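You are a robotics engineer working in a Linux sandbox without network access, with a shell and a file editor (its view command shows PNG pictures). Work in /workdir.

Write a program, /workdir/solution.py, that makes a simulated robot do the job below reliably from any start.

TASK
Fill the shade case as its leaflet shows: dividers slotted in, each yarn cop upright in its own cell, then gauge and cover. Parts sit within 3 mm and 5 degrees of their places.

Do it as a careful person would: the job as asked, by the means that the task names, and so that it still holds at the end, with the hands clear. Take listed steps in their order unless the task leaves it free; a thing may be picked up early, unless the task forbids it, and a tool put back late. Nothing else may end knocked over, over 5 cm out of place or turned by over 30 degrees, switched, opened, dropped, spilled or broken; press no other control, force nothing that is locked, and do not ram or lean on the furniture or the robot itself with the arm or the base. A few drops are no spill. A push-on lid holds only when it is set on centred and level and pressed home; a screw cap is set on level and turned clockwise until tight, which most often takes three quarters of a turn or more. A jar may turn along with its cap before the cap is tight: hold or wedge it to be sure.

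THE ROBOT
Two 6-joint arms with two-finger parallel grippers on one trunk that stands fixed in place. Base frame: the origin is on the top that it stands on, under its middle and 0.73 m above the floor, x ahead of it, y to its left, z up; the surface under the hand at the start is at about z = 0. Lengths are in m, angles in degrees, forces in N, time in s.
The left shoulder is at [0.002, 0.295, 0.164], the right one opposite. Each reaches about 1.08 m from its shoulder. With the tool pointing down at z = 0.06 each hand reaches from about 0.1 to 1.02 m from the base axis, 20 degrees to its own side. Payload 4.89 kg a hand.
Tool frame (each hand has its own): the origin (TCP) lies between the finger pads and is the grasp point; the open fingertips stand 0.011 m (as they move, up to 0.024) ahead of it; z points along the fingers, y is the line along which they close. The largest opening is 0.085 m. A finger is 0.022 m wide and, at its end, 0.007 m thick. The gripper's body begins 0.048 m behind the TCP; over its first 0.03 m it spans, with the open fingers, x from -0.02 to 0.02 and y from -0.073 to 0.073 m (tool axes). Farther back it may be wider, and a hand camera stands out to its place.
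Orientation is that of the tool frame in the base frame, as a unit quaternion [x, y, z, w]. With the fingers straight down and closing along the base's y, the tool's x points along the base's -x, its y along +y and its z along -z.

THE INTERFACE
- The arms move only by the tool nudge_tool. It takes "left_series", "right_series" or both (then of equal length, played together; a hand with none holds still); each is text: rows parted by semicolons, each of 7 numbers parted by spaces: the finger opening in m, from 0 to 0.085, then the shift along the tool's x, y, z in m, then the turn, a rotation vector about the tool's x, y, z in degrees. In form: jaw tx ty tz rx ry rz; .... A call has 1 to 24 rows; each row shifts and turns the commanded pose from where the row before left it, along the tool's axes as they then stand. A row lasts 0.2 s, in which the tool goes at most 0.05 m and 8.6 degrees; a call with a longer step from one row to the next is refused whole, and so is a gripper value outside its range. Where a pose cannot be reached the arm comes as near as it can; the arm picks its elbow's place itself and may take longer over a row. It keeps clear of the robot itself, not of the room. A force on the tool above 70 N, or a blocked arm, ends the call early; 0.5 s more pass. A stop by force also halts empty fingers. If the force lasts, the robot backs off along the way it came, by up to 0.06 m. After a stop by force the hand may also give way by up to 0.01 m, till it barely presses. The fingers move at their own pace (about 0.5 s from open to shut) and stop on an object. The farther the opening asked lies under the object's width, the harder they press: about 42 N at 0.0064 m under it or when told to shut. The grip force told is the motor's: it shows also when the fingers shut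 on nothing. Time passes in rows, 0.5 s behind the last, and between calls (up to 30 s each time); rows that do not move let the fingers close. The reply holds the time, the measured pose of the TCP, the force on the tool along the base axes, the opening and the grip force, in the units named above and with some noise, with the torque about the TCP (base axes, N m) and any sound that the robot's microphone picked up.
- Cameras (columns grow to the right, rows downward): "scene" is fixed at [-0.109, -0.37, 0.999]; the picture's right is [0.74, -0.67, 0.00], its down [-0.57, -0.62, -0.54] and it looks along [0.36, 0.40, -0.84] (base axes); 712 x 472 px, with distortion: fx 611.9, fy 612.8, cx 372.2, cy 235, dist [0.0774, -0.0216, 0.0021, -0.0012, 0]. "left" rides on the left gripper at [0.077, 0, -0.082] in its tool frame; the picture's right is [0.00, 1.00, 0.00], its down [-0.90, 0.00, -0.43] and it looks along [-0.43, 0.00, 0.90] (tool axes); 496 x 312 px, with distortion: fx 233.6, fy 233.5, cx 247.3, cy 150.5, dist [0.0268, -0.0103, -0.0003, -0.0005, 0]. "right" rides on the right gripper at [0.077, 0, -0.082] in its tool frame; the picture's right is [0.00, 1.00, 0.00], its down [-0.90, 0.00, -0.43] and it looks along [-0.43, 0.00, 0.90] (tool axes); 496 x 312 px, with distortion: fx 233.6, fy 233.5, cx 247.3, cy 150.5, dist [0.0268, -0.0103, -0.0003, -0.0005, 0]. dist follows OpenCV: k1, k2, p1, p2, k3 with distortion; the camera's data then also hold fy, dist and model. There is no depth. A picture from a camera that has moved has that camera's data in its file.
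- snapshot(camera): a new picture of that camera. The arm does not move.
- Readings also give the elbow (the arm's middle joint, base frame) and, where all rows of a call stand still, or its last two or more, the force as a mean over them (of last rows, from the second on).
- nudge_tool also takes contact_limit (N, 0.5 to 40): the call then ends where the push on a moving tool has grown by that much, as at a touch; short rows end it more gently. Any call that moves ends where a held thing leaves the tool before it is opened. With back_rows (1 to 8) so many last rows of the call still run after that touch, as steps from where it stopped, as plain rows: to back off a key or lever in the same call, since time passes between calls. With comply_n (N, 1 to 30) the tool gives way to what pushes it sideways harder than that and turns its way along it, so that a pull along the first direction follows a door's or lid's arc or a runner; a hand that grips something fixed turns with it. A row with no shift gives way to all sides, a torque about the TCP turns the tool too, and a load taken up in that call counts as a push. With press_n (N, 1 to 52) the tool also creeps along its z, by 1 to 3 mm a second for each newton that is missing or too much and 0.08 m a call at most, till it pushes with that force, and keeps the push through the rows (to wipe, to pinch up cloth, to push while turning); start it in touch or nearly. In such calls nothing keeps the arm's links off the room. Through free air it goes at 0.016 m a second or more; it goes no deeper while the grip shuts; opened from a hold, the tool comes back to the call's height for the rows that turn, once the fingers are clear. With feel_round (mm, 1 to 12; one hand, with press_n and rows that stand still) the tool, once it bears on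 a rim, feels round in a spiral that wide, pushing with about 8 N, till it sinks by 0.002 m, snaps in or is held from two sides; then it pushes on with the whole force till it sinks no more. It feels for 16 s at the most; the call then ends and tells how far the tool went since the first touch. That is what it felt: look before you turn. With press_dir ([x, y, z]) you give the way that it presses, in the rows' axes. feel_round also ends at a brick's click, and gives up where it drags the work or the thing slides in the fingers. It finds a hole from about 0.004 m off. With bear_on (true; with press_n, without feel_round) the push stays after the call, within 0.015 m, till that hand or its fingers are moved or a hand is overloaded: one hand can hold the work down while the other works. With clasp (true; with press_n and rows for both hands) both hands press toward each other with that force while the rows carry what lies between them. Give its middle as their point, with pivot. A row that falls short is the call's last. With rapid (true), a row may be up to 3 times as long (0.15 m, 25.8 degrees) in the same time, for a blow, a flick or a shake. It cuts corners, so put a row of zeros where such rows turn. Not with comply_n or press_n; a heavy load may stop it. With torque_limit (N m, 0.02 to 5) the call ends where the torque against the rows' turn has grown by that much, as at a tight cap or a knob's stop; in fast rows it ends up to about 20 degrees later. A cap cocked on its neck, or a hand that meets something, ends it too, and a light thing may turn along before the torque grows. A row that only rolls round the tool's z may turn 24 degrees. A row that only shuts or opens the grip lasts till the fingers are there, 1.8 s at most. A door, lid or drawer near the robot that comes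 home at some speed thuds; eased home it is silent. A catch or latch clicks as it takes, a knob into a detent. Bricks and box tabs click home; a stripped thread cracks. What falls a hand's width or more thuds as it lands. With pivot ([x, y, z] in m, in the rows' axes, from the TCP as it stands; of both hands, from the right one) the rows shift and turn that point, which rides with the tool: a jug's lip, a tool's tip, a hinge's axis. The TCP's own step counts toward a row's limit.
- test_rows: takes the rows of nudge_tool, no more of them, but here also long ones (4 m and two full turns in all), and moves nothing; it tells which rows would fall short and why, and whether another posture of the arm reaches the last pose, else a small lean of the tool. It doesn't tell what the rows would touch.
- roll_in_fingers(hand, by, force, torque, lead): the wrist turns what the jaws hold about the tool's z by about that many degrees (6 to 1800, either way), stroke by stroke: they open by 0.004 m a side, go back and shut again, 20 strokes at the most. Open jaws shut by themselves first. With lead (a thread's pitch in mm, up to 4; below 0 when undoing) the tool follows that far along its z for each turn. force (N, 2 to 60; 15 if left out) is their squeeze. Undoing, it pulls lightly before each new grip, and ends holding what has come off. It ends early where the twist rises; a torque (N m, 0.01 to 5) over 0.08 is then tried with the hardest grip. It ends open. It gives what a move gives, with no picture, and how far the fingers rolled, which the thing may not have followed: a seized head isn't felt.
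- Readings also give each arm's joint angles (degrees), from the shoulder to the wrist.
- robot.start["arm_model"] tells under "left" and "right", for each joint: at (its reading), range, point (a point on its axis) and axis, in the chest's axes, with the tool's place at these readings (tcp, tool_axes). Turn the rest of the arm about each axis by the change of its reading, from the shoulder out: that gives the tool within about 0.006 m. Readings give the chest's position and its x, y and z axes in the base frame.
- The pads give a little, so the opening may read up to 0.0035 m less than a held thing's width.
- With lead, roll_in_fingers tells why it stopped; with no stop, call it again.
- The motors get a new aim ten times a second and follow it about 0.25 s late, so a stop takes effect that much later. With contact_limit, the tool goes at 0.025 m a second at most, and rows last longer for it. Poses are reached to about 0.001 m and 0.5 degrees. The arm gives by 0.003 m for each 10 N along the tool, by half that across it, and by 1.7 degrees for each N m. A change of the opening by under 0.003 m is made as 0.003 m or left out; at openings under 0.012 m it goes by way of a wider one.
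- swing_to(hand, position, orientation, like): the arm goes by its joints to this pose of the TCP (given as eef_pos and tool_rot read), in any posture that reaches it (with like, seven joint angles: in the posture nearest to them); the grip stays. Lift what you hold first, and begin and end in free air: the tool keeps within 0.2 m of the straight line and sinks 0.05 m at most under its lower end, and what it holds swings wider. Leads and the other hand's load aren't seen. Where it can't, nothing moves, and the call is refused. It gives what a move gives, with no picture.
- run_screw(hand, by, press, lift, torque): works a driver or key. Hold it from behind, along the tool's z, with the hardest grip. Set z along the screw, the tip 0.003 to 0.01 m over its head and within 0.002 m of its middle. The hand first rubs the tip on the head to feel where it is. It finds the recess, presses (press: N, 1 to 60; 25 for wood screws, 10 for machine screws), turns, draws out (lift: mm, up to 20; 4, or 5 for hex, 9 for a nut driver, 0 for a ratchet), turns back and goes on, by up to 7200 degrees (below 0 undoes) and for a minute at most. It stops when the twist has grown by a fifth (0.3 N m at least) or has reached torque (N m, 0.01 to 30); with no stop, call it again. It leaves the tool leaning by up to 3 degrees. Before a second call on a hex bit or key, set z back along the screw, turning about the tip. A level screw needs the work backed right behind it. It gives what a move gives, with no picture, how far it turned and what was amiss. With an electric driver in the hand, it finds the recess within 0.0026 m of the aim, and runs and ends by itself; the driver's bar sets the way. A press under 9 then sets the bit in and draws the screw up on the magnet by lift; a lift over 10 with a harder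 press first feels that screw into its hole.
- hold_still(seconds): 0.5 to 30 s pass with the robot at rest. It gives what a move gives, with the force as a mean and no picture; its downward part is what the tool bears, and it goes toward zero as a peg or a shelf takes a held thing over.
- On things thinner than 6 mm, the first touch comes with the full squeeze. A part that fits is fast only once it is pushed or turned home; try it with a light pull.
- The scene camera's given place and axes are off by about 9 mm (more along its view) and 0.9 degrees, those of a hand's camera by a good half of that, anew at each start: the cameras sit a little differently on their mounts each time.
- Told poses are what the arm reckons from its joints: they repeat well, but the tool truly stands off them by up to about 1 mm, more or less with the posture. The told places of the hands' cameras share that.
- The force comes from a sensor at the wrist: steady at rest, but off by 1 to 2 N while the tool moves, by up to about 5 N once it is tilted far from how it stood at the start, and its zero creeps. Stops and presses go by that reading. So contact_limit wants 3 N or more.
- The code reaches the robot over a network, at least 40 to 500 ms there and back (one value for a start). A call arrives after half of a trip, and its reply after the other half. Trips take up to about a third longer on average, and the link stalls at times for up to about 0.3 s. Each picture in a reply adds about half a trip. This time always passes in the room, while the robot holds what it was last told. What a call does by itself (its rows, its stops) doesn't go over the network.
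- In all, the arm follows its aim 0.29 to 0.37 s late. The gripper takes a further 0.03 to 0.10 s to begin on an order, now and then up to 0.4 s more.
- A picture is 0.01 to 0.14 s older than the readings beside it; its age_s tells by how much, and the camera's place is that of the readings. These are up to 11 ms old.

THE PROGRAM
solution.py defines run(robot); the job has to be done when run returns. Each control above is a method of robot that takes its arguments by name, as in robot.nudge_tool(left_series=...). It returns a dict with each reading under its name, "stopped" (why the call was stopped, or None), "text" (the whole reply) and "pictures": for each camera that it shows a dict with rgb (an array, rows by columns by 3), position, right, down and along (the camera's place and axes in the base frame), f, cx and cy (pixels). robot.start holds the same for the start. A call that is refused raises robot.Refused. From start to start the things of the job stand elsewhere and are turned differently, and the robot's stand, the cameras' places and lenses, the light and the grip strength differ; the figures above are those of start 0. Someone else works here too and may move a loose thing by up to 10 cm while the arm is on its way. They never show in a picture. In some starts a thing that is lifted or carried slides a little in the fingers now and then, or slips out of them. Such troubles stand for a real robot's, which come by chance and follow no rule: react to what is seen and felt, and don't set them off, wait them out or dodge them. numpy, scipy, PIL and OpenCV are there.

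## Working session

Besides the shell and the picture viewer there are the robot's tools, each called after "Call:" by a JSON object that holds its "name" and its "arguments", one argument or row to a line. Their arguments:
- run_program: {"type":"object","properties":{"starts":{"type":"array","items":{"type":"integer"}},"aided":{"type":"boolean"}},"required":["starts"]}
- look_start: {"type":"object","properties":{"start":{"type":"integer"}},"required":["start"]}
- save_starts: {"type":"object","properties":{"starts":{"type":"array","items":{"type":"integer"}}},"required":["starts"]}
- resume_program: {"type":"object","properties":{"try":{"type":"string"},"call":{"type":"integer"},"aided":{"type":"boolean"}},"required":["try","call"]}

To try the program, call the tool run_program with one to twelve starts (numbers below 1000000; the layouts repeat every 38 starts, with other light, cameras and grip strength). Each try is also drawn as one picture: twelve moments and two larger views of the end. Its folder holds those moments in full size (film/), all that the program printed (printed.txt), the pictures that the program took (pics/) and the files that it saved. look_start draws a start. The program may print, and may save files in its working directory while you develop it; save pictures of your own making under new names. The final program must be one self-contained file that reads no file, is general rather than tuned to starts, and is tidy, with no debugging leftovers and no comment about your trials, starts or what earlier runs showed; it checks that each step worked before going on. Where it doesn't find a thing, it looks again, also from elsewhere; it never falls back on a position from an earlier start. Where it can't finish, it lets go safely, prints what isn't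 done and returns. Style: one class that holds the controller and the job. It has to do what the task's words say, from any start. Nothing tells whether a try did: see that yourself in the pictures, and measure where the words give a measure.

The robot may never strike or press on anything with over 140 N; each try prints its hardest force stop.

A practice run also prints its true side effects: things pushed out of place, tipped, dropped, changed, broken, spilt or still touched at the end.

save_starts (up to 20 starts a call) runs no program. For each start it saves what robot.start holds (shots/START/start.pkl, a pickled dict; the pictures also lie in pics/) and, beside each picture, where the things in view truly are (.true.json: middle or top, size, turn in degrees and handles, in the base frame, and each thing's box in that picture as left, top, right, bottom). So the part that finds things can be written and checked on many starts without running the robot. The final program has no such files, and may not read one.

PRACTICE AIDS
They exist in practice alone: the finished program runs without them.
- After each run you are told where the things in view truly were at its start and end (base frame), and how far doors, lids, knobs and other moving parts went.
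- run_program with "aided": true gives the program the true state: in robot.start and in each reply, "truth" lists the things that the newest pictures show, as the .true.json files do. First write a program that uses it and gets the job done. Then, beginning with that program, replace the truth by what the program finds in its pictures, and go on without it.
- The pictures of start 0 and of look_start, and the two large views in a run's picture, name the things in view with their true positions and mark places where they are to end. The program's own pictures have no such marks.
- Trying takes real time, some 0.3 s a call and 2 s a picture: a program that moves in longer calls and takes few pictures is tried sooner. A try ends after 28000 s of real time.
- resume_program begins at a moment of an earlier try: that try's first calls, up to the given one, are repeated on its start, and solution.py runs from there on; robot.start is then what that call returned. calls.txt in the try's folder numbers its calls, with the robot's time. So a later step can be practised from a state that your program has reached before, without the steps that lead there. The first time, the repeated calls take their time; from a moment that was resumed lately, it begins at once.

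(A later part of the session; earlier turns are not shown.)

Call:
{"name": "run_program", "arguments": {
  "starts": [139,140,141,143,144,145,146,147,148,149,150,151],
  "aided": true
}}

```text
start 139: the program ran to its end; ended at 1675 s after 802 calls; force stops 0; side effects: none; picture: runs/037_start139/film.png
truly, at the start (base frame, m): long divider middle [0.225, 0.32, 0.026], turned -90.0 degrees; long divider middle [0.275, 0.32, 0.026], turned -90.0 degrees; short divider middle [0.42, -0.12, 0.026], turned 0.0 degrees; short divider middle [0.42, -0.16, 0.026], turned 0.0 degrees; short divider middle [0.42, -0.2, 0.026], turned 0.0 degrees; red yarn cop middle [0.312, -0.27, 0.044], turned 86.0 degrees; pink yarn cop middle [0.201, -0.019, 0.044], turned -159.0 degrees; orange yarn cop middle [0.378, -0.273, 0.044], turned -38.0 degrees; yellow yarn cop middle [0.45, -0.444, 0.018], turned -178.0 degrees; teal yarn cop middle [0.25, -0.333, 0.044], turned -139.0 degrees; blue yarn cop middle [0.222, -0.447, 0.018], turned 2.0 degrees; purple yarn cop middle [0.37, -0.36, 0.044], turned -155.0 degrees; white yarn cop middle [0.511, -0.359, 0.044], turned 169.0 degrees; grey yarn cop middle [0.508, -0.038, 0.044], turned 131.0 degrees; brown yarn cop middle [0.231, -0.185, 0.044], turned 176.0 degrees; black yarn cop middle [0.546, -0.214, 0.044], turned -140.0 degrees
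truly, at the end (base frame, m): long divider middle [0.329, 0.04, 0.032], turned -90.0 degrees; long divider middle [0.379, 0.04, 0.032], turned -90.0 degrees; short divider middle [0.354, 0.04, 0.032], turned 0.0 degrees; short divider middle [0.354, 0.09, 0.032], turned 0.0 degrees; short divider middle [0.354, -0.01, 0.032], turned 0.0 degrees; red yarn cop middle [0.404, 0.115, 0.052], turned 91.0 degrees; pink yarn cop middle [0.405, 0.065, 0.052], turned -172.0 degrees; orange yarn cop middle [0.405, 0.014, 0.052], turned 15.0 degrees; yellow yarn cop middle [0.404, -0.036, 0.052], turned 11.0 degrees; green yarn cop middle [0.355, 0.114, 0.052], turned -79.0 degrees; teal yarn cop middle [0.354, 0.063, 0.052], turned 123.0 degrees; blue yarn cop middle [0.355, 0.015, 0.052], turned -123.0 degrees; purple yarn cop middle [0.355, -0.035, 0.052], turned -89.0 degrees; white yarn cop middle [0.304, 0.114, 0.052], turned -141.0 degrees; grey yarn cop middle [0.305, 0.064, 0.052], turned 177.0 degrees; brown yarn cop middle [0.304, 0.015, 0.052], turned -149.0 degrees
The case is filled and covered.

start 140: the program ran to its end; ended at 1818 s after 777 calls; force stops 0; side effects: none; picture: runs/037_start140/film.png
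truly, at the start (base frame, m): long divider middle [0.225, 0.32, 0.026], turned -90.0 degrees; long divider middle [0.275, 0.32, 0.026], turned -90.0 degrees; short divider middle [0.42, -0.12, 0.026], turned 0.0 degrees; short divider middle [0.42, -0.16, 0.026], turned 0.0 degrees; short divider middle [0.42, -0.2, 0.026], turned 0.0 degrees; red yarn cop middle [0.318, -0.289, 0.044], turned -144.0 degrees; pink yarn cop middle [0.209, 0.078, 0.044], turned 151.0 degrees; orange yarn cop middle [0.135, -0.296, 0.018], turned -90.0 degrees; yellow yarn cop middle [0.414, -0.243, 0.044], turned 79.0 degrees; green yarn cop middle [0.235, -0.203, 0.044], turned 145.0 degrees; teal yarn cop middle [0.203, 0.003, 0.044], turned -171.0 degrees; blue yarn cop middle [0.217, -0.444, 0.018], turned -179.0 degrees; purple yarn cop middle [0.253, -0.269, 0.044], turned 167.0 degrees; white yarn cop middle [0.358, -0.449, 0.018], turned 177.0 degrees; grey yarn cop middle [0.514, 0.097, 0.044], turned 156.0 degrees; brown yarn cop middle [0.52, -0.345, 0.044], turned 104.0 degrees
truly, at the end (base frame, m): long divider middle [0.329, 0.04, 0.032], turned -90.0 degrees; long divider middle [0.379, 0.04, 0.032], turned -90.0 degrees; short divider middle [0.354, 0.04, 0.032], turned 0.0 degrees; short divider middle [0.354, 0.09, 0.032], turned 0.0 degrees; short divider middle [0.354, -0.01, 0.032], turned 0.0 degrees; red yarn cop middle [0.404, 0.115, 0.052], turned -129.0 degrees; pink yarn cop middle [0.404, 0.064, 0.052], turned 149.0 degrees; orange yarn cop middle [0.405, 0.015, 0.052], turned 123.0 degrees; yellow yarn cop middle [0.404, -0.036, 0.052], turned 158.0 degrees; green yarn cop middle [0.354, 0.115, 0.052], turned 127.0 degrees; teal yarn cop middle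 [0.354, 0.065, 0.052], turned 174.0 degrees; blue yarn cop middle [0.354, 0.015, 0.052], turned -56.0 degrees; purple yarn cop middle [0.354, -0.034, 0.052], turned -134.0 degrees; white yarn cop middle [0.305, 0.114, 0.052], turned -117.0 degrees; grey yarn cop middle [0.304, 0.066, 0.052], turned 171.0 degrees; brown yarn cop middle [0.305, 0.015, 0.052], turned 146.0 degrees
The case is filled and covered.

start 141: the program ran to its end; ended at 1756 s after 874 calls; force stops 0; side effects: none; picture: runs/037_start141/film.png
truly, at the start (base frame, m): long divider middle [0.225, 0.37, 0.026], turned -90.0 degrees; long divider middle [0.275, 0.37, 0.026], turned -90.0 degrees; short divider middle [0.42, -0.07, 0.026], turned 0.0 degrees; short divider middle [0.42, -0.11, 0.026], turned 0.0 degrees; short divider middle [0.42, -0.15, 0.026], turned 0.0 degrees; red yarn cop middle [0.123, -0.28, 0.018], turned -93.0 degrees; pink yarn cop middle [0.127, -0.211, 0.018], turned -93.0 degrees; orange yarn cop middle [0.126, -0.067, 0.018], turned 91.0 degrees; yellow yarn cop middle [0.513, -0.329, 0.044], turned 18.0 degrees; green yarn cop middle [0.536, -0.149, 0.044], turned -3.0 degrees; teal yarn cop middle [0.494, 0.083, 0.044], turned -37.0 degrees; blue yarn cop middle [0.369, -0.299, 0.044], turned -39.0 degrees; white yarn cop middle [0.473, -0.272, 0.044], turned 175.0 degrees; grey yarn cop middle [0.189, 0.214, 0.044], turned -6.0 degrees; brown yarn cop middle [0.401, -0.217, 0.044], turned 87.0 degrees; black yarn cop middle [0.123, 0.089, 0.018], turned 89.0 degrees
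truly, at the end (base frame, m): long divider middle [0.33, 0.09, 0.032], turned -90.0 degrees; long divider middle [0.38, 0.09, 0.032], turned -90.0 degrees; short divider middle [0.354, 0.09, 0.032], turned 0.0 degrees; short divider middle [0.354, 0.04, 0.032], turned 0.0 degrees; short divider middle [0.354, 0.14, 0.032], turned 0.0 degrees; red yarn cop middle [0.405, 0.165, 0.052], turned -166.0 degrees; pink yarn cop middle [0.404, 0.115, 0.052], turned -64.0 degrees; orange yarn cop middle [0.404, 0.065, 0.052], turned 94.0 degrees; yellow yarn cop middle [0.405, 0.015, 0.052], turned 34.0 degrees; green yarn cop middle [0.354, 0.165, 0.052], turned 34.0 degrees; teal yarn cop middle [0.354, 0.115, 0.052], turned -25.0 degrees; blue yarn cop middle [0.354, 0.064, 0.052], turned -29.0 degrees; purple yarn cop middle [0.355, 0.015, 0.052], turned 148.0 degrees; white yarn cop middle [0.304, 0.164, 0.052], turned -147.0 degrees; grey yarn cop middle [0.305, 0.114, 0.052], turned -10.0 degrees; brown yarn cop middle [0.305, 0.064, 0.052], turned 137.0 degrees
The case is filled and covered.

start 143: the program ran to its end; ended at 1478 s after 730 calls; force stops 0; side effects: none; picture: runs/037_start143/film.png
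truly, at the start (base frame, m): long divider middle [0.225, 0.32, 0.026], turned -90.0 degrees; long divider middle [0.275, 0.32, 0.026], turned -90.0 degrees; short divider middle [0.42, -0.12, 0.026], turned 0.0 degrees; short divider middle [0.42, -0.16, 0.026], turned 0.0 degrees; short divider middle [0.42, -0.2, 0.026], turned 0.0 degrees; red yarn cop middle [0.222, -0.232, 0.044], turned -110.0 degrees; pink yarn cop middle [0.2, -0.047, 0.044], turned -86.0 degrees; orange yarn cop middle [0.26, -0.363, 0.044], turned 81.0 degrees; yellow yarn cop middle [0.491, 0.008, 0.044], turned 93.0 degrees; green yarn cop middle [0.377, -0.342, 0.044], turned 175.0 degrees; teal yarn cop middle [0.5, -0.058, 0.044], turned -94.0 degrees; blue yarn cop middle [0.193, 0.033, 0.044], turned -118.0 degrees; purple yarn cop middle [0.198, -0.455, 0.018], turned -179.0 degrees; white yarn cop middle [0.388, -0.45, 0.018], turned 177.0 degrees; grey yarn cop middle [0.405, -0.28, 0.044], turned 12.0 degrees; brown yarn cop middle [0.48, -0.453, 0.018], turned -5.0 degrees
truly, at the end (base frame, m): long divider middle [0.379, 0.04, 0.032], turned -90.0 degrees; long divider middle [0.329, 0.04, 0.032], turned -90.0 degrees; short divider middle [0.354, 0.09, 0.032], turned 0.0 degrees; short divider middle [0.354, 0.04, 0.032], turned 0.0 degrees; short divider middle [0.354, -0.01, 0.032], turned 0.0 degrees; red yarn cop middle [0.404, 0.116, 0.052], turned -25.0 degrees; pink yarn cop middle [0.404, 0.066, 0.052], turned -96.0 degrees; orange yarn cop middle [0.405, 0.014, 0.052], turned -13.0 degrees; yellow yarn cop middle [0.405, -0.036, 0.052], turned 94.0 degrees; green yarn cop middle [0.354, 0.114, 0.052], turned -147.0 degrees; teal yarn cop middle [0.354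, 0.064, 0.052], turned -62.0 degrees; blue yarn cop middle [0.354, 0.014, 0.052], turned -140.0 degrees; purple yarn cop middle [0.355, -0.035, 0.052], turned 10.0 degrees; white yarn cop middle [0.304, 0.114, 0.052], turned 35.0 degrees; grey yarn cop middle [0.305, 0.064, 0.052], turned 95.0 degrees; brown yarn cop middle [0.304, 0.014, 0.052], turned 41.0 degrees
The case is filled and covered.

start 144: the program ran to its end; ended at 1562 s after 712 calls; force stops 0; side effects: none; picture: runs/037_start144/film.png
truly, at the start (base frame, m): long divider middle [0.225, 0.37, 0.026], turned -90.0 degrees; long divider middle [0.275, 0.37, 0.026], turned -90.0 degrees; short divider middle [0.42, -0.07, 0.026], turned 0.0 degrees; short divider middle [0.42, -0.11, 0.026], turned 0.0 degrees; short divider middle [0.42, -0.15, 0.026], turned 0.0 degrees; red yarn cop middle [0.436, -0.23, 0.044], turned -55.0 degrees; pink yarn cop middle [0.51, 0.039, 0.044], turned -7.0 degrees; orange yarn cop middle [0.362, -0.204, 0.044], turned -155.0 degrees; yellow yarn cop middle [0.505, -0.39, 0.018], turned 178.0 degrees; teal yarn cop middle [0.551, -0.196, 0.044], turned -2.0 degrees; blue yarn cop middle [0.134, 0.091, 0.018], turned 92.0 degrees; white yarn cop middle [0.443, -0.322, 0.044], turned -156.0 degrees; grey yarn cop middle [0.27, -0.084, 0.044], turned -157.0 degrees; brown yarn cop middle [0.374, -0.39, 0.018], turned 1.0 degrees; black yarn cop middle [0.082, -0.197, 0.035], turned -124.0 degrees; brass wraps gauge middle [0.33, 0.39, 0.032], turned -90.0 degrees
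truly, at the end (base frame, m): long divider middle [0.329, 0.09, 0.032], turned -90.0 degrees; long divider middle [0.379, 0.09, 0.032], turned -90.0 degrees; short divider middle [0.354, 0.091, 0.032], turned 0.0 degrees; short divider middle [0.354, 0.14, 0.032], turned 0.0 degrees; short divider middle [0.354, 0.04, 0.032], turned 0.0 degrees; red yarn cop middle [0.405, 0.165, 0.052], turned -48.0 degrees; pink yarn cop middle [0.404, 0.115, 0.052], turned 6.0 degrees; orange yarn cop middle [0.405, 0.065, 0.052], turned -126.0 degrees; yellow yarn cop middle [0.405, 0.016, 0.052], turned -10.0 degrees; green yarn cop middle [0.354, 0.164, 0.052], turned 107.0 degrees; teal yarn cop middle [0.354, 0.114, 0.052], turned 41.0 degrees; blue yarn cop middle [0.356, 0.065, 0.052], turned -101.0 degrees; purple yarn cop middle [0.355, 0.015, 0.052], turned 17.0 degrees; white yarn cop middle [0.305, 0.165, 0.052], turned -94.0 degrees; grey yarn cop middle [0.305, 0.115, 0.052], turned -104.0 degrees; brown yarn cop middle [0.304, 0.065, 0.052], turned 110.0 degrees
The case is filled and covered.

start 145: the program ran to its end; ended at 1305 s after 680 calls; force stops 0; side effects: none; picture: runs/037_start145/film.png
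truly, at the start (base frame, m): long divider middle [0.225, 0.32, 0.026], turned -90.0 degrees; long divider middle [0.275, 0.32, 0.026], turned -90.0 degrees; short divider middle [0.42, -0.12, 0.026], turned 0.0 degrees; short divider middle [0.42, -0.16, 0.026], turned 0.0 degrees; short divider middle [0.42, -0.2, 0.026], turned 0.0 degrees; red yarn cop middle [0.536, -0.312, 0.044], turned 161.0 degrees; pink yarn cop middle [0.193, -0.044, 0.044], turned 84.0 degrees; orange yarn cop middle [0.305, -0.455, 0.018], turned 180.0 degrees; yellow yarn cop middle [0.307, -0.196, 0.044], turned -141.0 degrees; green yarn cop middle [0.199, -0.383, 0.044], turned -144.0 degrees; teal yarn cop middle [0.533, -0.219, 0.044], turned -150.0 degrees; blue yarn cop middle [0.188, -0.192, 0.044], turned -92.0 degrees; purple yarn cop middle [0.374, -0.28, 0.044], turned 75.0 degrees; white yarn cop middle [0.434, -0.311, 0.044], turned -21.0 degrees; grey yarn cop middle [0.297, -0.283, 0.044], turned 106.0 degrees; brown yarn cop middle [0.372, -0.385, 0.044], turned -168.0 degrees
truly, at the end (base frame, m): long divider middle [0.329, 0.039, 0.032], turned -90.0 degrees; long divider middle [0.379, 0.039, 0.032], turned -90.0 degrees; short divider middle [0.354, 0.09, 0.032], turned 0.0 degrees; short divider middle [0.354, -0.011, 0.032], turned 0.0 degrees; short divider middle [0.354, 0.04, 0.032], turned 0.0 degrees; red yarn cop middle [0.406, 0.115, 0.052], turned -169.0 degrees; pink yarn cop middle [0.404, 0.064, 0.052], turned 107.0 degrees; orange yarn cop middle [0.404, 0.015, 0.052], turned 27.0 degrees; yellow yarn cop middle [0.405, -0.035, 0.052], turned -143.0 degrees; green yarn cop middle [0.354, 0.115, 0.052], turned 57.0 degrees; teal yarn cop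 middle [0.353, 0.064, 0.052], turned -90.0 degrees; blue yarn cop middle [0.355, 0.014, 0.052], turned -158.0 degrees; purple yarn cop middle [0.354, -0.036, 0.052], turned 124.0 degrees; white yarn cop middle [0.305, 0.114, 0.052], turned 28.0 degrees; grey yarn cop middle [0.305, 0.063, 0.052], turned 159.0 degrees; brown yarn cop middle [0.304, 0.013, 0.052], turned -101.0 degrees
The case is filled and covered.

start 146: the program ran to its end; ended at 1334 s after 688 calls; force stops 0; side effects: none; picture: runs/037_start146/film.png
truly, at the start (base frame, m): long divider middle [0.225, 0.32, 0.026], turned -90.0 degrees; long divider middle [0.275, 0.32, 0.026], turned -90.0 degrees; short divider middle [0.42, -0.12, 0.026], turned 0.0 degrees; short divider middle [0.42, -0.16, 0.026], turned 0.0 degrees; short divider middle [0.42, -0.2, 0.026], turned 0.0 degrees; red yarn cop middle [0.379, -0.36, 0.044], turned -46.0 degrees; pink yarn cop middle [0.5, -0.07, 0.044], turned 116.0 degrees; orange yarn cop middle [0.497, -0.341, 0.044], turned 17.0 degrees; yellow yarn cop middle [0.239, -0.283, 0.044], turned -165.0 degrees; green yarn cop middle [0.128, -0.317, 0.018], turned -89.0 degrees; teal yarn cop middle [0.492, -0.245, 0.044], turned 5.0 degrees; blue yarn cop middle [0.2, 0.004, 0.044], turned -170.0 degrees; purple yarn cop middle [0.125, -0.1, 0.018], turned 92.0 degrees; white yarn cop middle [0.238, -0.362, 0.044], turned -22.0 degrees; grey yarn cop middle [0.35, -0.251, 0.044], turned -94.0 degrees; brown yarn cop middle [0.126, -0.228, 0.018], turned 93.0 degrees
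truly, at the end (base frame, m): long divider middle [0.329, 0.039, 0.032], turned -90.0 degrees; long divider middle [0.379, 0.039, 0.032], turned -90.0 degrees; short divider middle [0.354, 0.039, 0.032], turned 0.0 degrees; short divider middle [0.354, -0.01, 0.032], turned 0.0 degrees; short divider middle [0.354, 0.09, 0.032], turned 0.0 degrees; red yarn cop middle [0.405, 0.114, 0.052], turned 5.0 degrees; pink yarn cop middle [0.405, 0.064, 0.052], turned 145.0 degrees; orange yarn cop middle [0.405, 0.014, 0.052], turned 64.0 degrees; yellow yarn cop middle [0.405, -0.036, 0.052], turned -84.0 degrees; green yarn cop middle [0.354, 0.114, 0.052], turned 85.0 degrees; teal yarn cop middle [0.355, 0.065, 0.052], turned 62.0 degrees; blue yarn cop middle [0.354, 0.015, 0.052], turned 164.0 degrees; purple yarn cop middle [0.354, -0.035, 0.052], turned -14.0 degrees; white yarn cop middle [0.305, 0.115, 0.052], turned 150.0 degrees; grey yarn cop middle [0.305, 0.064, 0.052], turned -91.0 degrees; brown yarn cop middle [0.304, 0.014, 0.052], turned -50.0 degrees
The case is filled and covered.

start 147: the program ran to its end; ended at 1563 s after 733 calls; force stops 0; side effects: none; picture: runs/037_start147/film.png
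truly, at the start (base frame, m): long divider middle [0.225, 0.32, 0.026], turned -90.0 degrees; long divider middle [0.275, 0.32, 0.026], turned -90.0 degrees; short divider middle [0.42, -0.12, 0.026], turned 0.0 degrees; short divider middle [0.42, -0.16, 0.026], turned 0.0 degrees; short divider middle [0.42, -0.2, 0.026], turned 0.0 degrees; red yarn cop middle [0.262, -0.35, 0.044], turned -15.0 degrees; pink yarn cop middle [0.187, -0.325, 0.044], turned 116.0 degrees; orange yarn cop middle [0.129, -0.268, 0.018], turned -90.0 degrees; yellow yarn cop middle [0.508, -0.363, 0.044], turned 8.0 degrees; green yarn cop middle [0.52, -0.265, 0.044], turned 38.0 degrees; teal yarn cop middle [0.336, -0.297, 0.044], turned 73.0 degrees; blue yarn cop middle [0.258, -0.24, 0.044], turned 69.0 degrees; white yarn cop middle [0.434, -0.339, 0.044], turned -90.0 degrees; grey yarn cop middle [0.442, -0.272, 0.044], turned 30.0 degrees; brown yarn cop middle [0.369, -0.437, 0.018], turned 180.0 degrees; black yarn cop middle [0.123, -0.072, 0.018], turned -94.0 degrees
truly, at the end (base frame, m): long divider middle [0.329, 0.04, 0.032], turned -90.0 degrees; long divider middle [0.379, 0.04, 0.032], turned -90.0 degrees; short divider middle [0.354, -0.01, 0.032], turned 0.0 degrees; short divider middle [0.354, 0.04, 0.032], turned 0.0 degrees; short divider middle [0.354, 0.09, 0.032], turned 0.0 degrees; red yarn cop middle [0.405, 0.114, 0.052], turned 54.0 degrees; pink yarn cop middle [0.405, 0.064, 0.052], turned 27.0 degrees; orange yarn cop middle [0.405, 0.014, 0.052], turned 161.0 degrees; yellow yarn cop middle [0.405, -0.035, 0.052], turned 12.0 degrees; green yarn cop middle [0.355, 0.115, 0.052], turned 125.0 degrees; teal yarn cop middle [0.354,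 0.064, 0.052], turned 124.0 degrees; blue yarn cop middle [0.354, 0.014, 0.052], turned 60.0 degrees; purple yarn cop middle [0.354, -0.035, 0.052], turned 2.0 degrees; white yarn cop middle [0.305, 0.115, 0.052], turned -26.0 degrees; grey yarn cop middle [0.305, 0.065, 0.052], turned 128.0 degrees; brown yarn cop middle [0.306, 0.015, 0.052], turned -23.0 degrees
The case is filled and covered.

start 148: the program ran to its end; ended at 1473 s after 733 calls; force stops 0; side effects: none; picture: runs/037_start148/film.png
truly, at the start (base frame, m): long divider middle [0.225, 0.37, 0.026], turned -90.0 degrees; long divider middle [0.275, 0.37, 0.026], turned -90.0 degrees; short divider middle [0.42, -0.07, 0.026], turned 0.0 degrees; short divider middle [0.42, -0.11, 0.026], turned 0.0 degrees; short divider middle [0.42, -0.15, 0.026], turned 0.0 degrees; red yarn cop middle [0.515, -0.272, 0.044], turned 58.0 degrees; pink yarn cop middle [0.486, -0.202, 0.044], turned 93.0 degrees; orange yarn cop middle [0.197, 0.064, 0.044], turned 131.0 degrees; yellow yarn cop middle [0.308, -0.389, 0.018], turned 179.0 degrees; green yarn cop middle [0.217, -0.213, 0.044], turned -105.0 degrees; teal yarn cop middle [0.23, -0.298, 0.044], turned 50.0 degrees; blue yarn cop middle [0.408, -0.291, 0.044], turned 21.0 degrees; purple yarn cop middle [0.247, -0.117, 0.044], turned -124.0 degrees; white yarn cop middle [0.498, -0.03, 0.044], turned 68.0 degrees; grey yarn cop middle [0.313, -0.057, 0.044], turned 90.0 degrees; brown yarn cop middle [0.522, -0.333, 0.044], turned -2.0 degrees
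truly, at the end (base frame, m): long divider middle [0.329, 0.09, 0.032], turned -90.0 degrees; long divider middle [0.379, 0.09, 0.032], turned -90.0 degrees; short divider middle [0.354, 0.14, 0.032], turned 0.0 degrees; short divider middle [0.354, 0.04, 0.032], turned 0.0 degrees; short divider middle [0.354, 0.09, 0.032], turned 0.0 degrees; red yarn cop middle [0.405, 0.164, 0.052], turned 118.0 degrees; pink yarn cop middle [0.404, 0.114, 0.052], turned 152.0 degrees; orange yarn cop middle [0.405, 0.064, 0.052], turned 124.0 degrees; yellow yarn cop middle [0.404, 0.014, 0.052], turned -42.0 degrees; green yarn cop middle [0.354, 0.165, 0.052], turned -178.0 degrees; teal yarn cop middle [0.354, 0.114, 0.052], turned -143.0 degrees; blue yarn cop middle [0.354, 0.066, 0.052], turned 75.0 degrees; purple yarn cop middle [0.354, 0.014, 0.052], turned 147.0 degrees; white yarn cop middle [0.304, 0.165, 0.052], turned 64.0 degrees; grey yarn cop middle [0.303, 0.115, 0.052], turned 118.0 degrees; brown yarn cop middle [0.304, 0.065, 0.052], turned -60.0 degrees
The case is filled and covered.

start 149: the program ran to its end; ended at 1345 s after 713 calls; force stops 0; side effects: none; picture: runs/037_start149/film.png
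truly, at the start (base frame, m): long divider middle [0.225, 0.32, 0.026], turned -90.0 degrees; long divider middle [0.275, 0.32, 0.026], turned -90.0 degrees; short divider middle [0.42, -0.12, 0.026], turned 0.0 degrees; short divider middle [0.42, -0.16, 0.026], turned 0.0 degrees; short divider middle [0.42, -0.2, 0.026], turned 0.0 degrees; red yarn cop middle [0.293, -0.381, 0.044], turned -11.0 degrees; pink yarn cop middle [0.225, -0.367, 0.044], turned -166.0 degrees; orange yarn cop middle [0.244, -0.193, 0.044], turned -88.0 degrees; yellow yarn cop middle [0.213, -0.046, 0.044], turned 69.0 degrees; green yarn cop middle [0.362, -0.345, 0.044], turned 128.0 degrees; teal yarn cop middle [0.515, -0.313, 0.044], turned 152.0 degrees; blue yarn cop middle [0.123, 0.031, 0.035], turned -112.0 degrees; purple yarn cop middle [0.259, -0.25, 0.044], turned 105.0 degrees; white yarn cop middle [0.435, -0.305, 0.044], turned -22.0 degrees; grey yarn cop middle [0.301, -0.114, 0.044], turned -102.0 degrees; brown yarn cop middle [0.532, -0.238, 0.044], turned 27.0 degrees
truly, at the end (base frame, m): long divider middle [0.33, 0.04, 0.032], turned -90.0 degrees; long divider middle [0.379, 0.039, 0.032], turned -90.0 degrees; short divider middle [0.354, 0.04, 0.032], turned 0.0 degrees; short divider middle [0.354, 0.09, 0.032], turned 0.0 degrees; short divider middle [0.354, -0.011, 0.032], turned 0.0 degrees; red yarn cop middle [0.404, 0.115, 0.052], turned 96.0 degrees; pink yarn cop middle [0.405, 0.065, 0.052], turned 7.0 degrees; orange yarn cop middle [0.405, 0.015, 0.052], turned -136.0 degrees; yellow yarn cop middle [0.405, -0.036, 0.052], turned 66.0 degrees; green yarn cop middle [0.355, 0.113, 0.052], turned 161.0 degrees; teal yarn cop middle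 [0.355, 0.065, 0.052], turned -168.0 degrees; blue yarn cop middle [0.354, 0.015, 0.052], turned -129.0 degrees; purple yarn cop middle [0.355, -0.035, 0.052], turned 165.0 degrees; white yarn cop middle [0.305, 0.115, 0.052], turned 27.0 degrees; grey yarn cop middle [0.305, 0.065, 0.052], turned -105.0 degrees; brown yarn cop middle [0.305, 0.013, 0.052], turned 108.0 degrees
The case is filled and covered.

start 150: the program ran to its end; ended at 1613 s after 769 calls; force stops 0; side effects: none; picture: runs/037_start150/film.png
truly, at the start (base frame, m): long divider middle [0.225, 0.32, 0.026], turned -90.0 degrees; long divider middle [0.275, 0.32, 0.026], turned -90.0 degrees; short divider middle [0.42, -0.12, 0.026], turned 0.0 degrees; short divider middle [0.42, -0.16, 0.026], turned 0.0 degrees; short divider middle [0.42, -0.2, 0.026], turned 0.0 degrees; pink yarn cop middle [0.315, 0.194, 0.044], turned 76.0 degrees; orange yarn cop middle [0.139, 0.079, 0.018], turned -91.0 degrees; yellow yarn cop middle [0.515, 0.039, 0.044], turned -117.0 degrees; green yarn cop middle [0.204, -0.118, 0.044], turned -4.0 degrees; teal yarn cop middle [0.543, -0.239, 0.044], turned 91.0 degrees; blue yarn cop middle [0.259, -0.11, 0.044], turned -172.0 degrees; purple yarn cop middle [0.502, -0.354, 0.044], turned -167.0 degrees; white yarn cop middle [0.364, -0.242, 0.044], turned -12.0 degrees; grey yarn cop middle [0.187, 0.004, 0.044], turned 173.0 degrees; black yarn cop middle [0.393, -0.446, 0.018], turned -2.0 degrees; brass wraps gauge middle [0.33, 0.34, 0.032], turned -90.0 degrees
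truly, at the end (base frame, m): long divider middle [0.329, 0.039, 0.032], turned -90.0 degrees; long divider middle [0.379, 0.039, 0.032], turned -90.0 degrees; short divider middle [0.354, 0.04, 0.032], turned 0.0 degrees; short divider middle [0.354, 0.089, 0.032], turned 0.0 degrees; short divider middle [0.354, -0.011, 0.032], turned 0.0 degrees; red yarn cop middle [0.405, 0.114, 0.052], turned -123.0 degrees; pink yarn cop middle [0.404, 0.064, 0.052], turned 58.0 degrees; orange yarn cop middle [0.404, 0.015, 0.052], turned -150.0 degrees; yellow yarn cop middle [0.404, -0.036, 0.052], turned -102.0 degrees; green yarn cop middle [0.355, 0.115, 0.052], turned -124.0 degrees; teal yarn cop middle [0.354, 0.064, 0.052], turned 159.0 degrees; blue yarn cop middle [0.354, 0.014, 0.052], turned -150.0 degrees; purple yarn cop middle [0.355, -0.036, 0.052], turned -105.0 degrees; white yarn cop middle [0.304, 0.115, 0.052], turned 35.0 degrees; grey yarn cop middle [0.305, 0.063, 0.052], turned 174.0 degrees; brown yarn cop middle [0.305, 0.015, 0.052], turned 115.0 degrees
The case is filled and covered.

start 151: the program ran to its end; ended at 1408 s after 762 calls; force stops 0; side effects: none; picture: runs/037_start151/film.png
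truly, at the start (base frame, m): long divider middle [0.225, 0.32, 0.026], turned -90.0 degrees; long divider middle [0.275, 0.32, 0.026], turned -90.0 degrees; short divider middle [0.42, -0.12, 0.026], turned 0.0 degrees; short divider middle [0.42, -0.16, 0.026], turned 0.0 degrees; short divider middle [0.42, -0.2, 0.026], turned 0.0 degrees; red yarn cop middle [0.214, -0.328, 0.044], turned -16.0 degrees; pink yarn cop middle [0.196, -0.016, 0.044], turned 66.0 degrees; orange yarn cop middle [0.29, -0.292, 0.044], turned 32.0 degrees; yellow yarn cop middle [0.44, -0.237, 0.044], turned 178.0 degrees; green yarn cop middle [0.212, -0.271, 0.044], turned 11.0 degrees; teal yarn cop middle [0.509, 0.004, 0.044], turned -89.0 degrees; blue yarn cop middle [0.127, -0.174, 0.018], turned 93.0 degrees; purple yarn cop middle [0.221, -0.45, 0.018], turned -3.0 degrees; white yarn cop middle [0.49, -0.293, 0.044], turned -152.0 degrees; grey yarn cop middle [0.239, -0.142, 0.044], turned 173.0 degrees; brown yarn cop middle [0.319, -0.372, 0.044], turned 120.0 degrees
truly, at the end (base frame, m): long divider middle [0.331, 0.04, 0.032], turned -90.0 degrees; long divider middle [0.381, 0.04, 0.032], turned -90.0 degrees; short divider middle [0.356, 0.04, 0.032], turned 0.0 degrees; short divider middle [0.356, -0.01, 0.032], turned 0.0 degrees; short divider middle [0.355, 0.09, 0.032], turned 0.0 degrees; red yarn cop middle [0.405, 0.115, 0.052], turned 153.0 degrees; pink yarn cop middle [0.405, 0.064, 0.052], turned 54.0 degrees; orange yarn cop middle [0.405, 0.015, 0.052], turned 93.0 degrees; yellow yarn cop middle [0.404, -0.035, 0.052], turned -123.0 degrees; green yarn cop middle [0.354, 0.115, 0.052], turned 154.0 degrees; teal yarn cop middle [0.355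, 0.064, 0.052], turned -81.0 degrees; blue yarn cop middle [0.356, 0.015, 0.052], turned -33.0 degrees; purple yarn cop middle [0.356, -0.034, 0.052], turned 92.0 degrees; white yarn cop middle [0.305, 0.115, 0.052], turned -89.0 degrees; grey yarn cop middle [0.306, 0.065, 0.052], turned -177.0 degrees; brown yarn cop middle [0.305, 0.015, 0.052], turned -123.0 degrees
The case is filled and covered.
```

```bash
cd /workdir/dev; python dg.py '037_*' | grep -v 'grip v.* True' | grep -v 'STOP\|SHORT.*held thing\|pick None\|MEASURE\|(x1)\|^AUDIT' | cut -c1-200; grep -c 'pinch.*False' ../runs/037*/log.txt | tr '\n' ' '
```

```text
== 037_start139
[361 yellow cop: down False [0.3 -0.5 23.9]
[374 747s] LOST yellow cop w28.8 at [415. -270.4 50.9]
[381 761s] identify v44-46 cpu0 missing: [] yellow cop [415.3 -269.7 27. ] z0.00
[400 green cop: SHORT straight<pick<advance<run left [-11.1 -1. -13.6] q [63. 44. 76. 105. 59. 62.] F [-0.9, -0.1, -1.9]
[415 844s] identify v50-52 cpu0 missing: [] green cop [129.4 -299.1 18. ] z0.00
[474 blue cop: SHORT straight<pick<advance<run left [0.2 -5.1 -13.1] q [69. 54. 62. 135. 84. 163.] F [-1.7, -0.8, 0.3]
[490 1013s] identify v60-62 cpu0 missing: [] blue cop [222.1 -447.2 18. ] z0.00
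[692 gauge: GONE cover
[702 1465s] identify v93-95 cpu0 missing: [] cover [438.9 353.8 62. ] z1.00
[802 1675s] END []
== 037_start140
[299 red cop: GONE yellow cop
[307 702s] identify v37-39 cpu0 missing: [] yellow cop [502. -257.9 43.5] z1.00
[344 orange cop: SHORT straight<pick<advance<run left [-7.1 0.1 -18. ] q [67. 41. 78. 111. 72. 66.] F [2.7, 0.1, -0.2]
[359 826s] identify v45-47 cpu0 missing: [] orange cop [135.2 -296.3 18. ] z0.00
   (x3)
[656 gauge: SHORT travel<look<<genexpr><looks left [-11.3 -6.4 4.1] q [74. 26. 100. 114. 146. -112.] F [0.6, 1.1, -2.6]
[777 1817s] END []
== 037_start141
[47 back long divi: slot False calls 28 [-3.8 -7. 33.5]
[47 back long divi: LEVEL [-0. -0. 0.3]
[246 middle short d: slot False calls 52 [-1.6 0.6 3.3]
[246 middle short d: LEVEL [0. -0. 3.4]
[403 red cop: SHORT straight<pick<advance<run left [6.7 -1.8 -8.2] q [87. 40. 98. 157. 123. 82.] F [0.3, -2.2, 3.1]
[418 807s] identify v39-40 cpu0 missing: [] red cop [122.3 -280.5 18. ] z0.00
[418 red cop: SHORT straight<pick<advance<run left [-6.2 0.3 -16.7] q [68. 39. 81. 112. 72. 63.] F [-0.3, -0.1, 0.9]
[433 849s] identify v42-43 cpu0 missing: [] red cop [122.3 -280.6 18. ] z0.00
[602 blue cop: confirm v62  False sh0.00/69 moved [0. 0. 0.] err[25.4 -89.3 -0.5] tilt0/0
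[610 1229s] identify v63-65 cpu0 missing: [] blue cop [342.7 -209.4 43.5] z1.00
   (x2)
[874 1756s] END []
== 037_start143
   (x2)
[622 gauge: SHORT travel<look<<genexpr><looks left [-11.4 -7.7 4.7] q [74. 26. 100. 114. 146. -112.] F [2.2, 0.5, 2.2]
[730 1478s] END []
== 037_start144
[712 1561s] END []
== 037_start145
[397 green cop: grip v47 False sh0.92/51 [8.5 0.3 7.4] 1.2 err[-2.3 -1.9 1. ] tilt0/1
[455 purple cop: grip v54 False sh0.89/44 [-1. 0.3 6.5] -0.1 err[0.7 1.2 -1.8] tilt0/0
[511 brown cop: grip v61 False sh0.93/44 [-1. 0.6 5. ] -0.1 err[-0. 1.9 -1.4] tilt0/0
[680 1305s] END []
== 037_start146
   (x2)
[688 1334s] END []
== 037_start147
   (x3)
[635 gauge: pinch brown cop 45 False
[733 1563s] END []
== 037_start148
[268 530s] LOST right short divider w0.0 at [420. -111.1 89.1]
[289 574s] FALLEN v34-42 right short divider ['m0.65', 'm0.73', 'c0.16'] [419.8 -110.8 26.1] err[-0.2 -0.8 0.1] tilt0/3 cpu9
   (x2)
[733 1473s] END []
== 037_start149
[512 black cop: SHORT travel<look<<genexpr><looks left [-11.4 -6.5 4.1] q [74. 26. 100. 114. 146. -113.] F [-1.5, 0.7, -5.0]
   (x2)
[713 1345s] END []
== 037_start150
[486 brown cop: SHORT straight<pick<advance<run left [-9.3 -0.5 -12.6] q [63. 44. 77. 104. 59. -120.] F [1.5, -1.4, 2.6]
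[502 1020s] identify v57-58 cpu0 missing: [] brown cop [122.5 -293.1 18. ] z0.00
[502 brown cop: SHORT straight<pick<advance<run left [-1. -3. -11.2] q [72. 35. 97. 145. 81. 74.] F [0.1, 0.2, 0.6]
[516 1059s] identify v60-61 cpu0 missing: [] brown cop [122.7 -293.2 18. ] z0.00
[516 brown cop: grip v63 False sh0.70/27 [2.8 -0.4 6.5] -0.5 err[-0.2 -0.2 -3.2] tilt103/90
[626 gauge: slot False calls 37 [-0.1 2.1 3. ]
[626 gauge: LEVEL [-0. -0. 3.3]
[769 1613s] END []
== 037_start151
[211 384s] LOST middle short divider w0.0 at [419.4 -119.6 109.2]
[232 426s] FALLEN v31-39 middle short divider ['m0.64', 'm0.55', 'c0.15'] [418.7 -119.1 26.2] err[-0.3 0.9 0.2] tilt0/2 cpu8
[479 purple cop: SHORT straight<pick<advance<run left [-0.2 -3.6 -8.6] q [68. 55. 61. 134. 82. -24.] F [-0.1, 0.5, 0.7]
[492 904s] identify v63-65 cpu0 missing: [] purple cop [221.7 -449.8 18. ] z0.00
[534 white cop: confirm v70  False sh0.30/69 moved [0. 0. 0.] err[47. -15.9 -0.5] tilt0/0
[542 1013s] identify v71-73 cpu0 missing: [] white cop [442.6 -274.6 43.5] z1.00
[762 1408s] END []
../runs/037_start139/log.txt:0 ../runs/037_start140/log.txt:0 ../runs/037_start141/log.txt:0 ../runs/037_start143/log.txt:0 ../runs/037_start144/log.txt:0 ../runs/037_start145/log.txt:0 ../runs/037_start146/log.txt:0 ../runs/037_start147/log.txt:1 ../runs/037_start148/log.txt:0 ../runs/037_start149/log.txt:0 ../runs/037_start150/log.txt:0 ../runs/037_start151/log.txt:0 
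```

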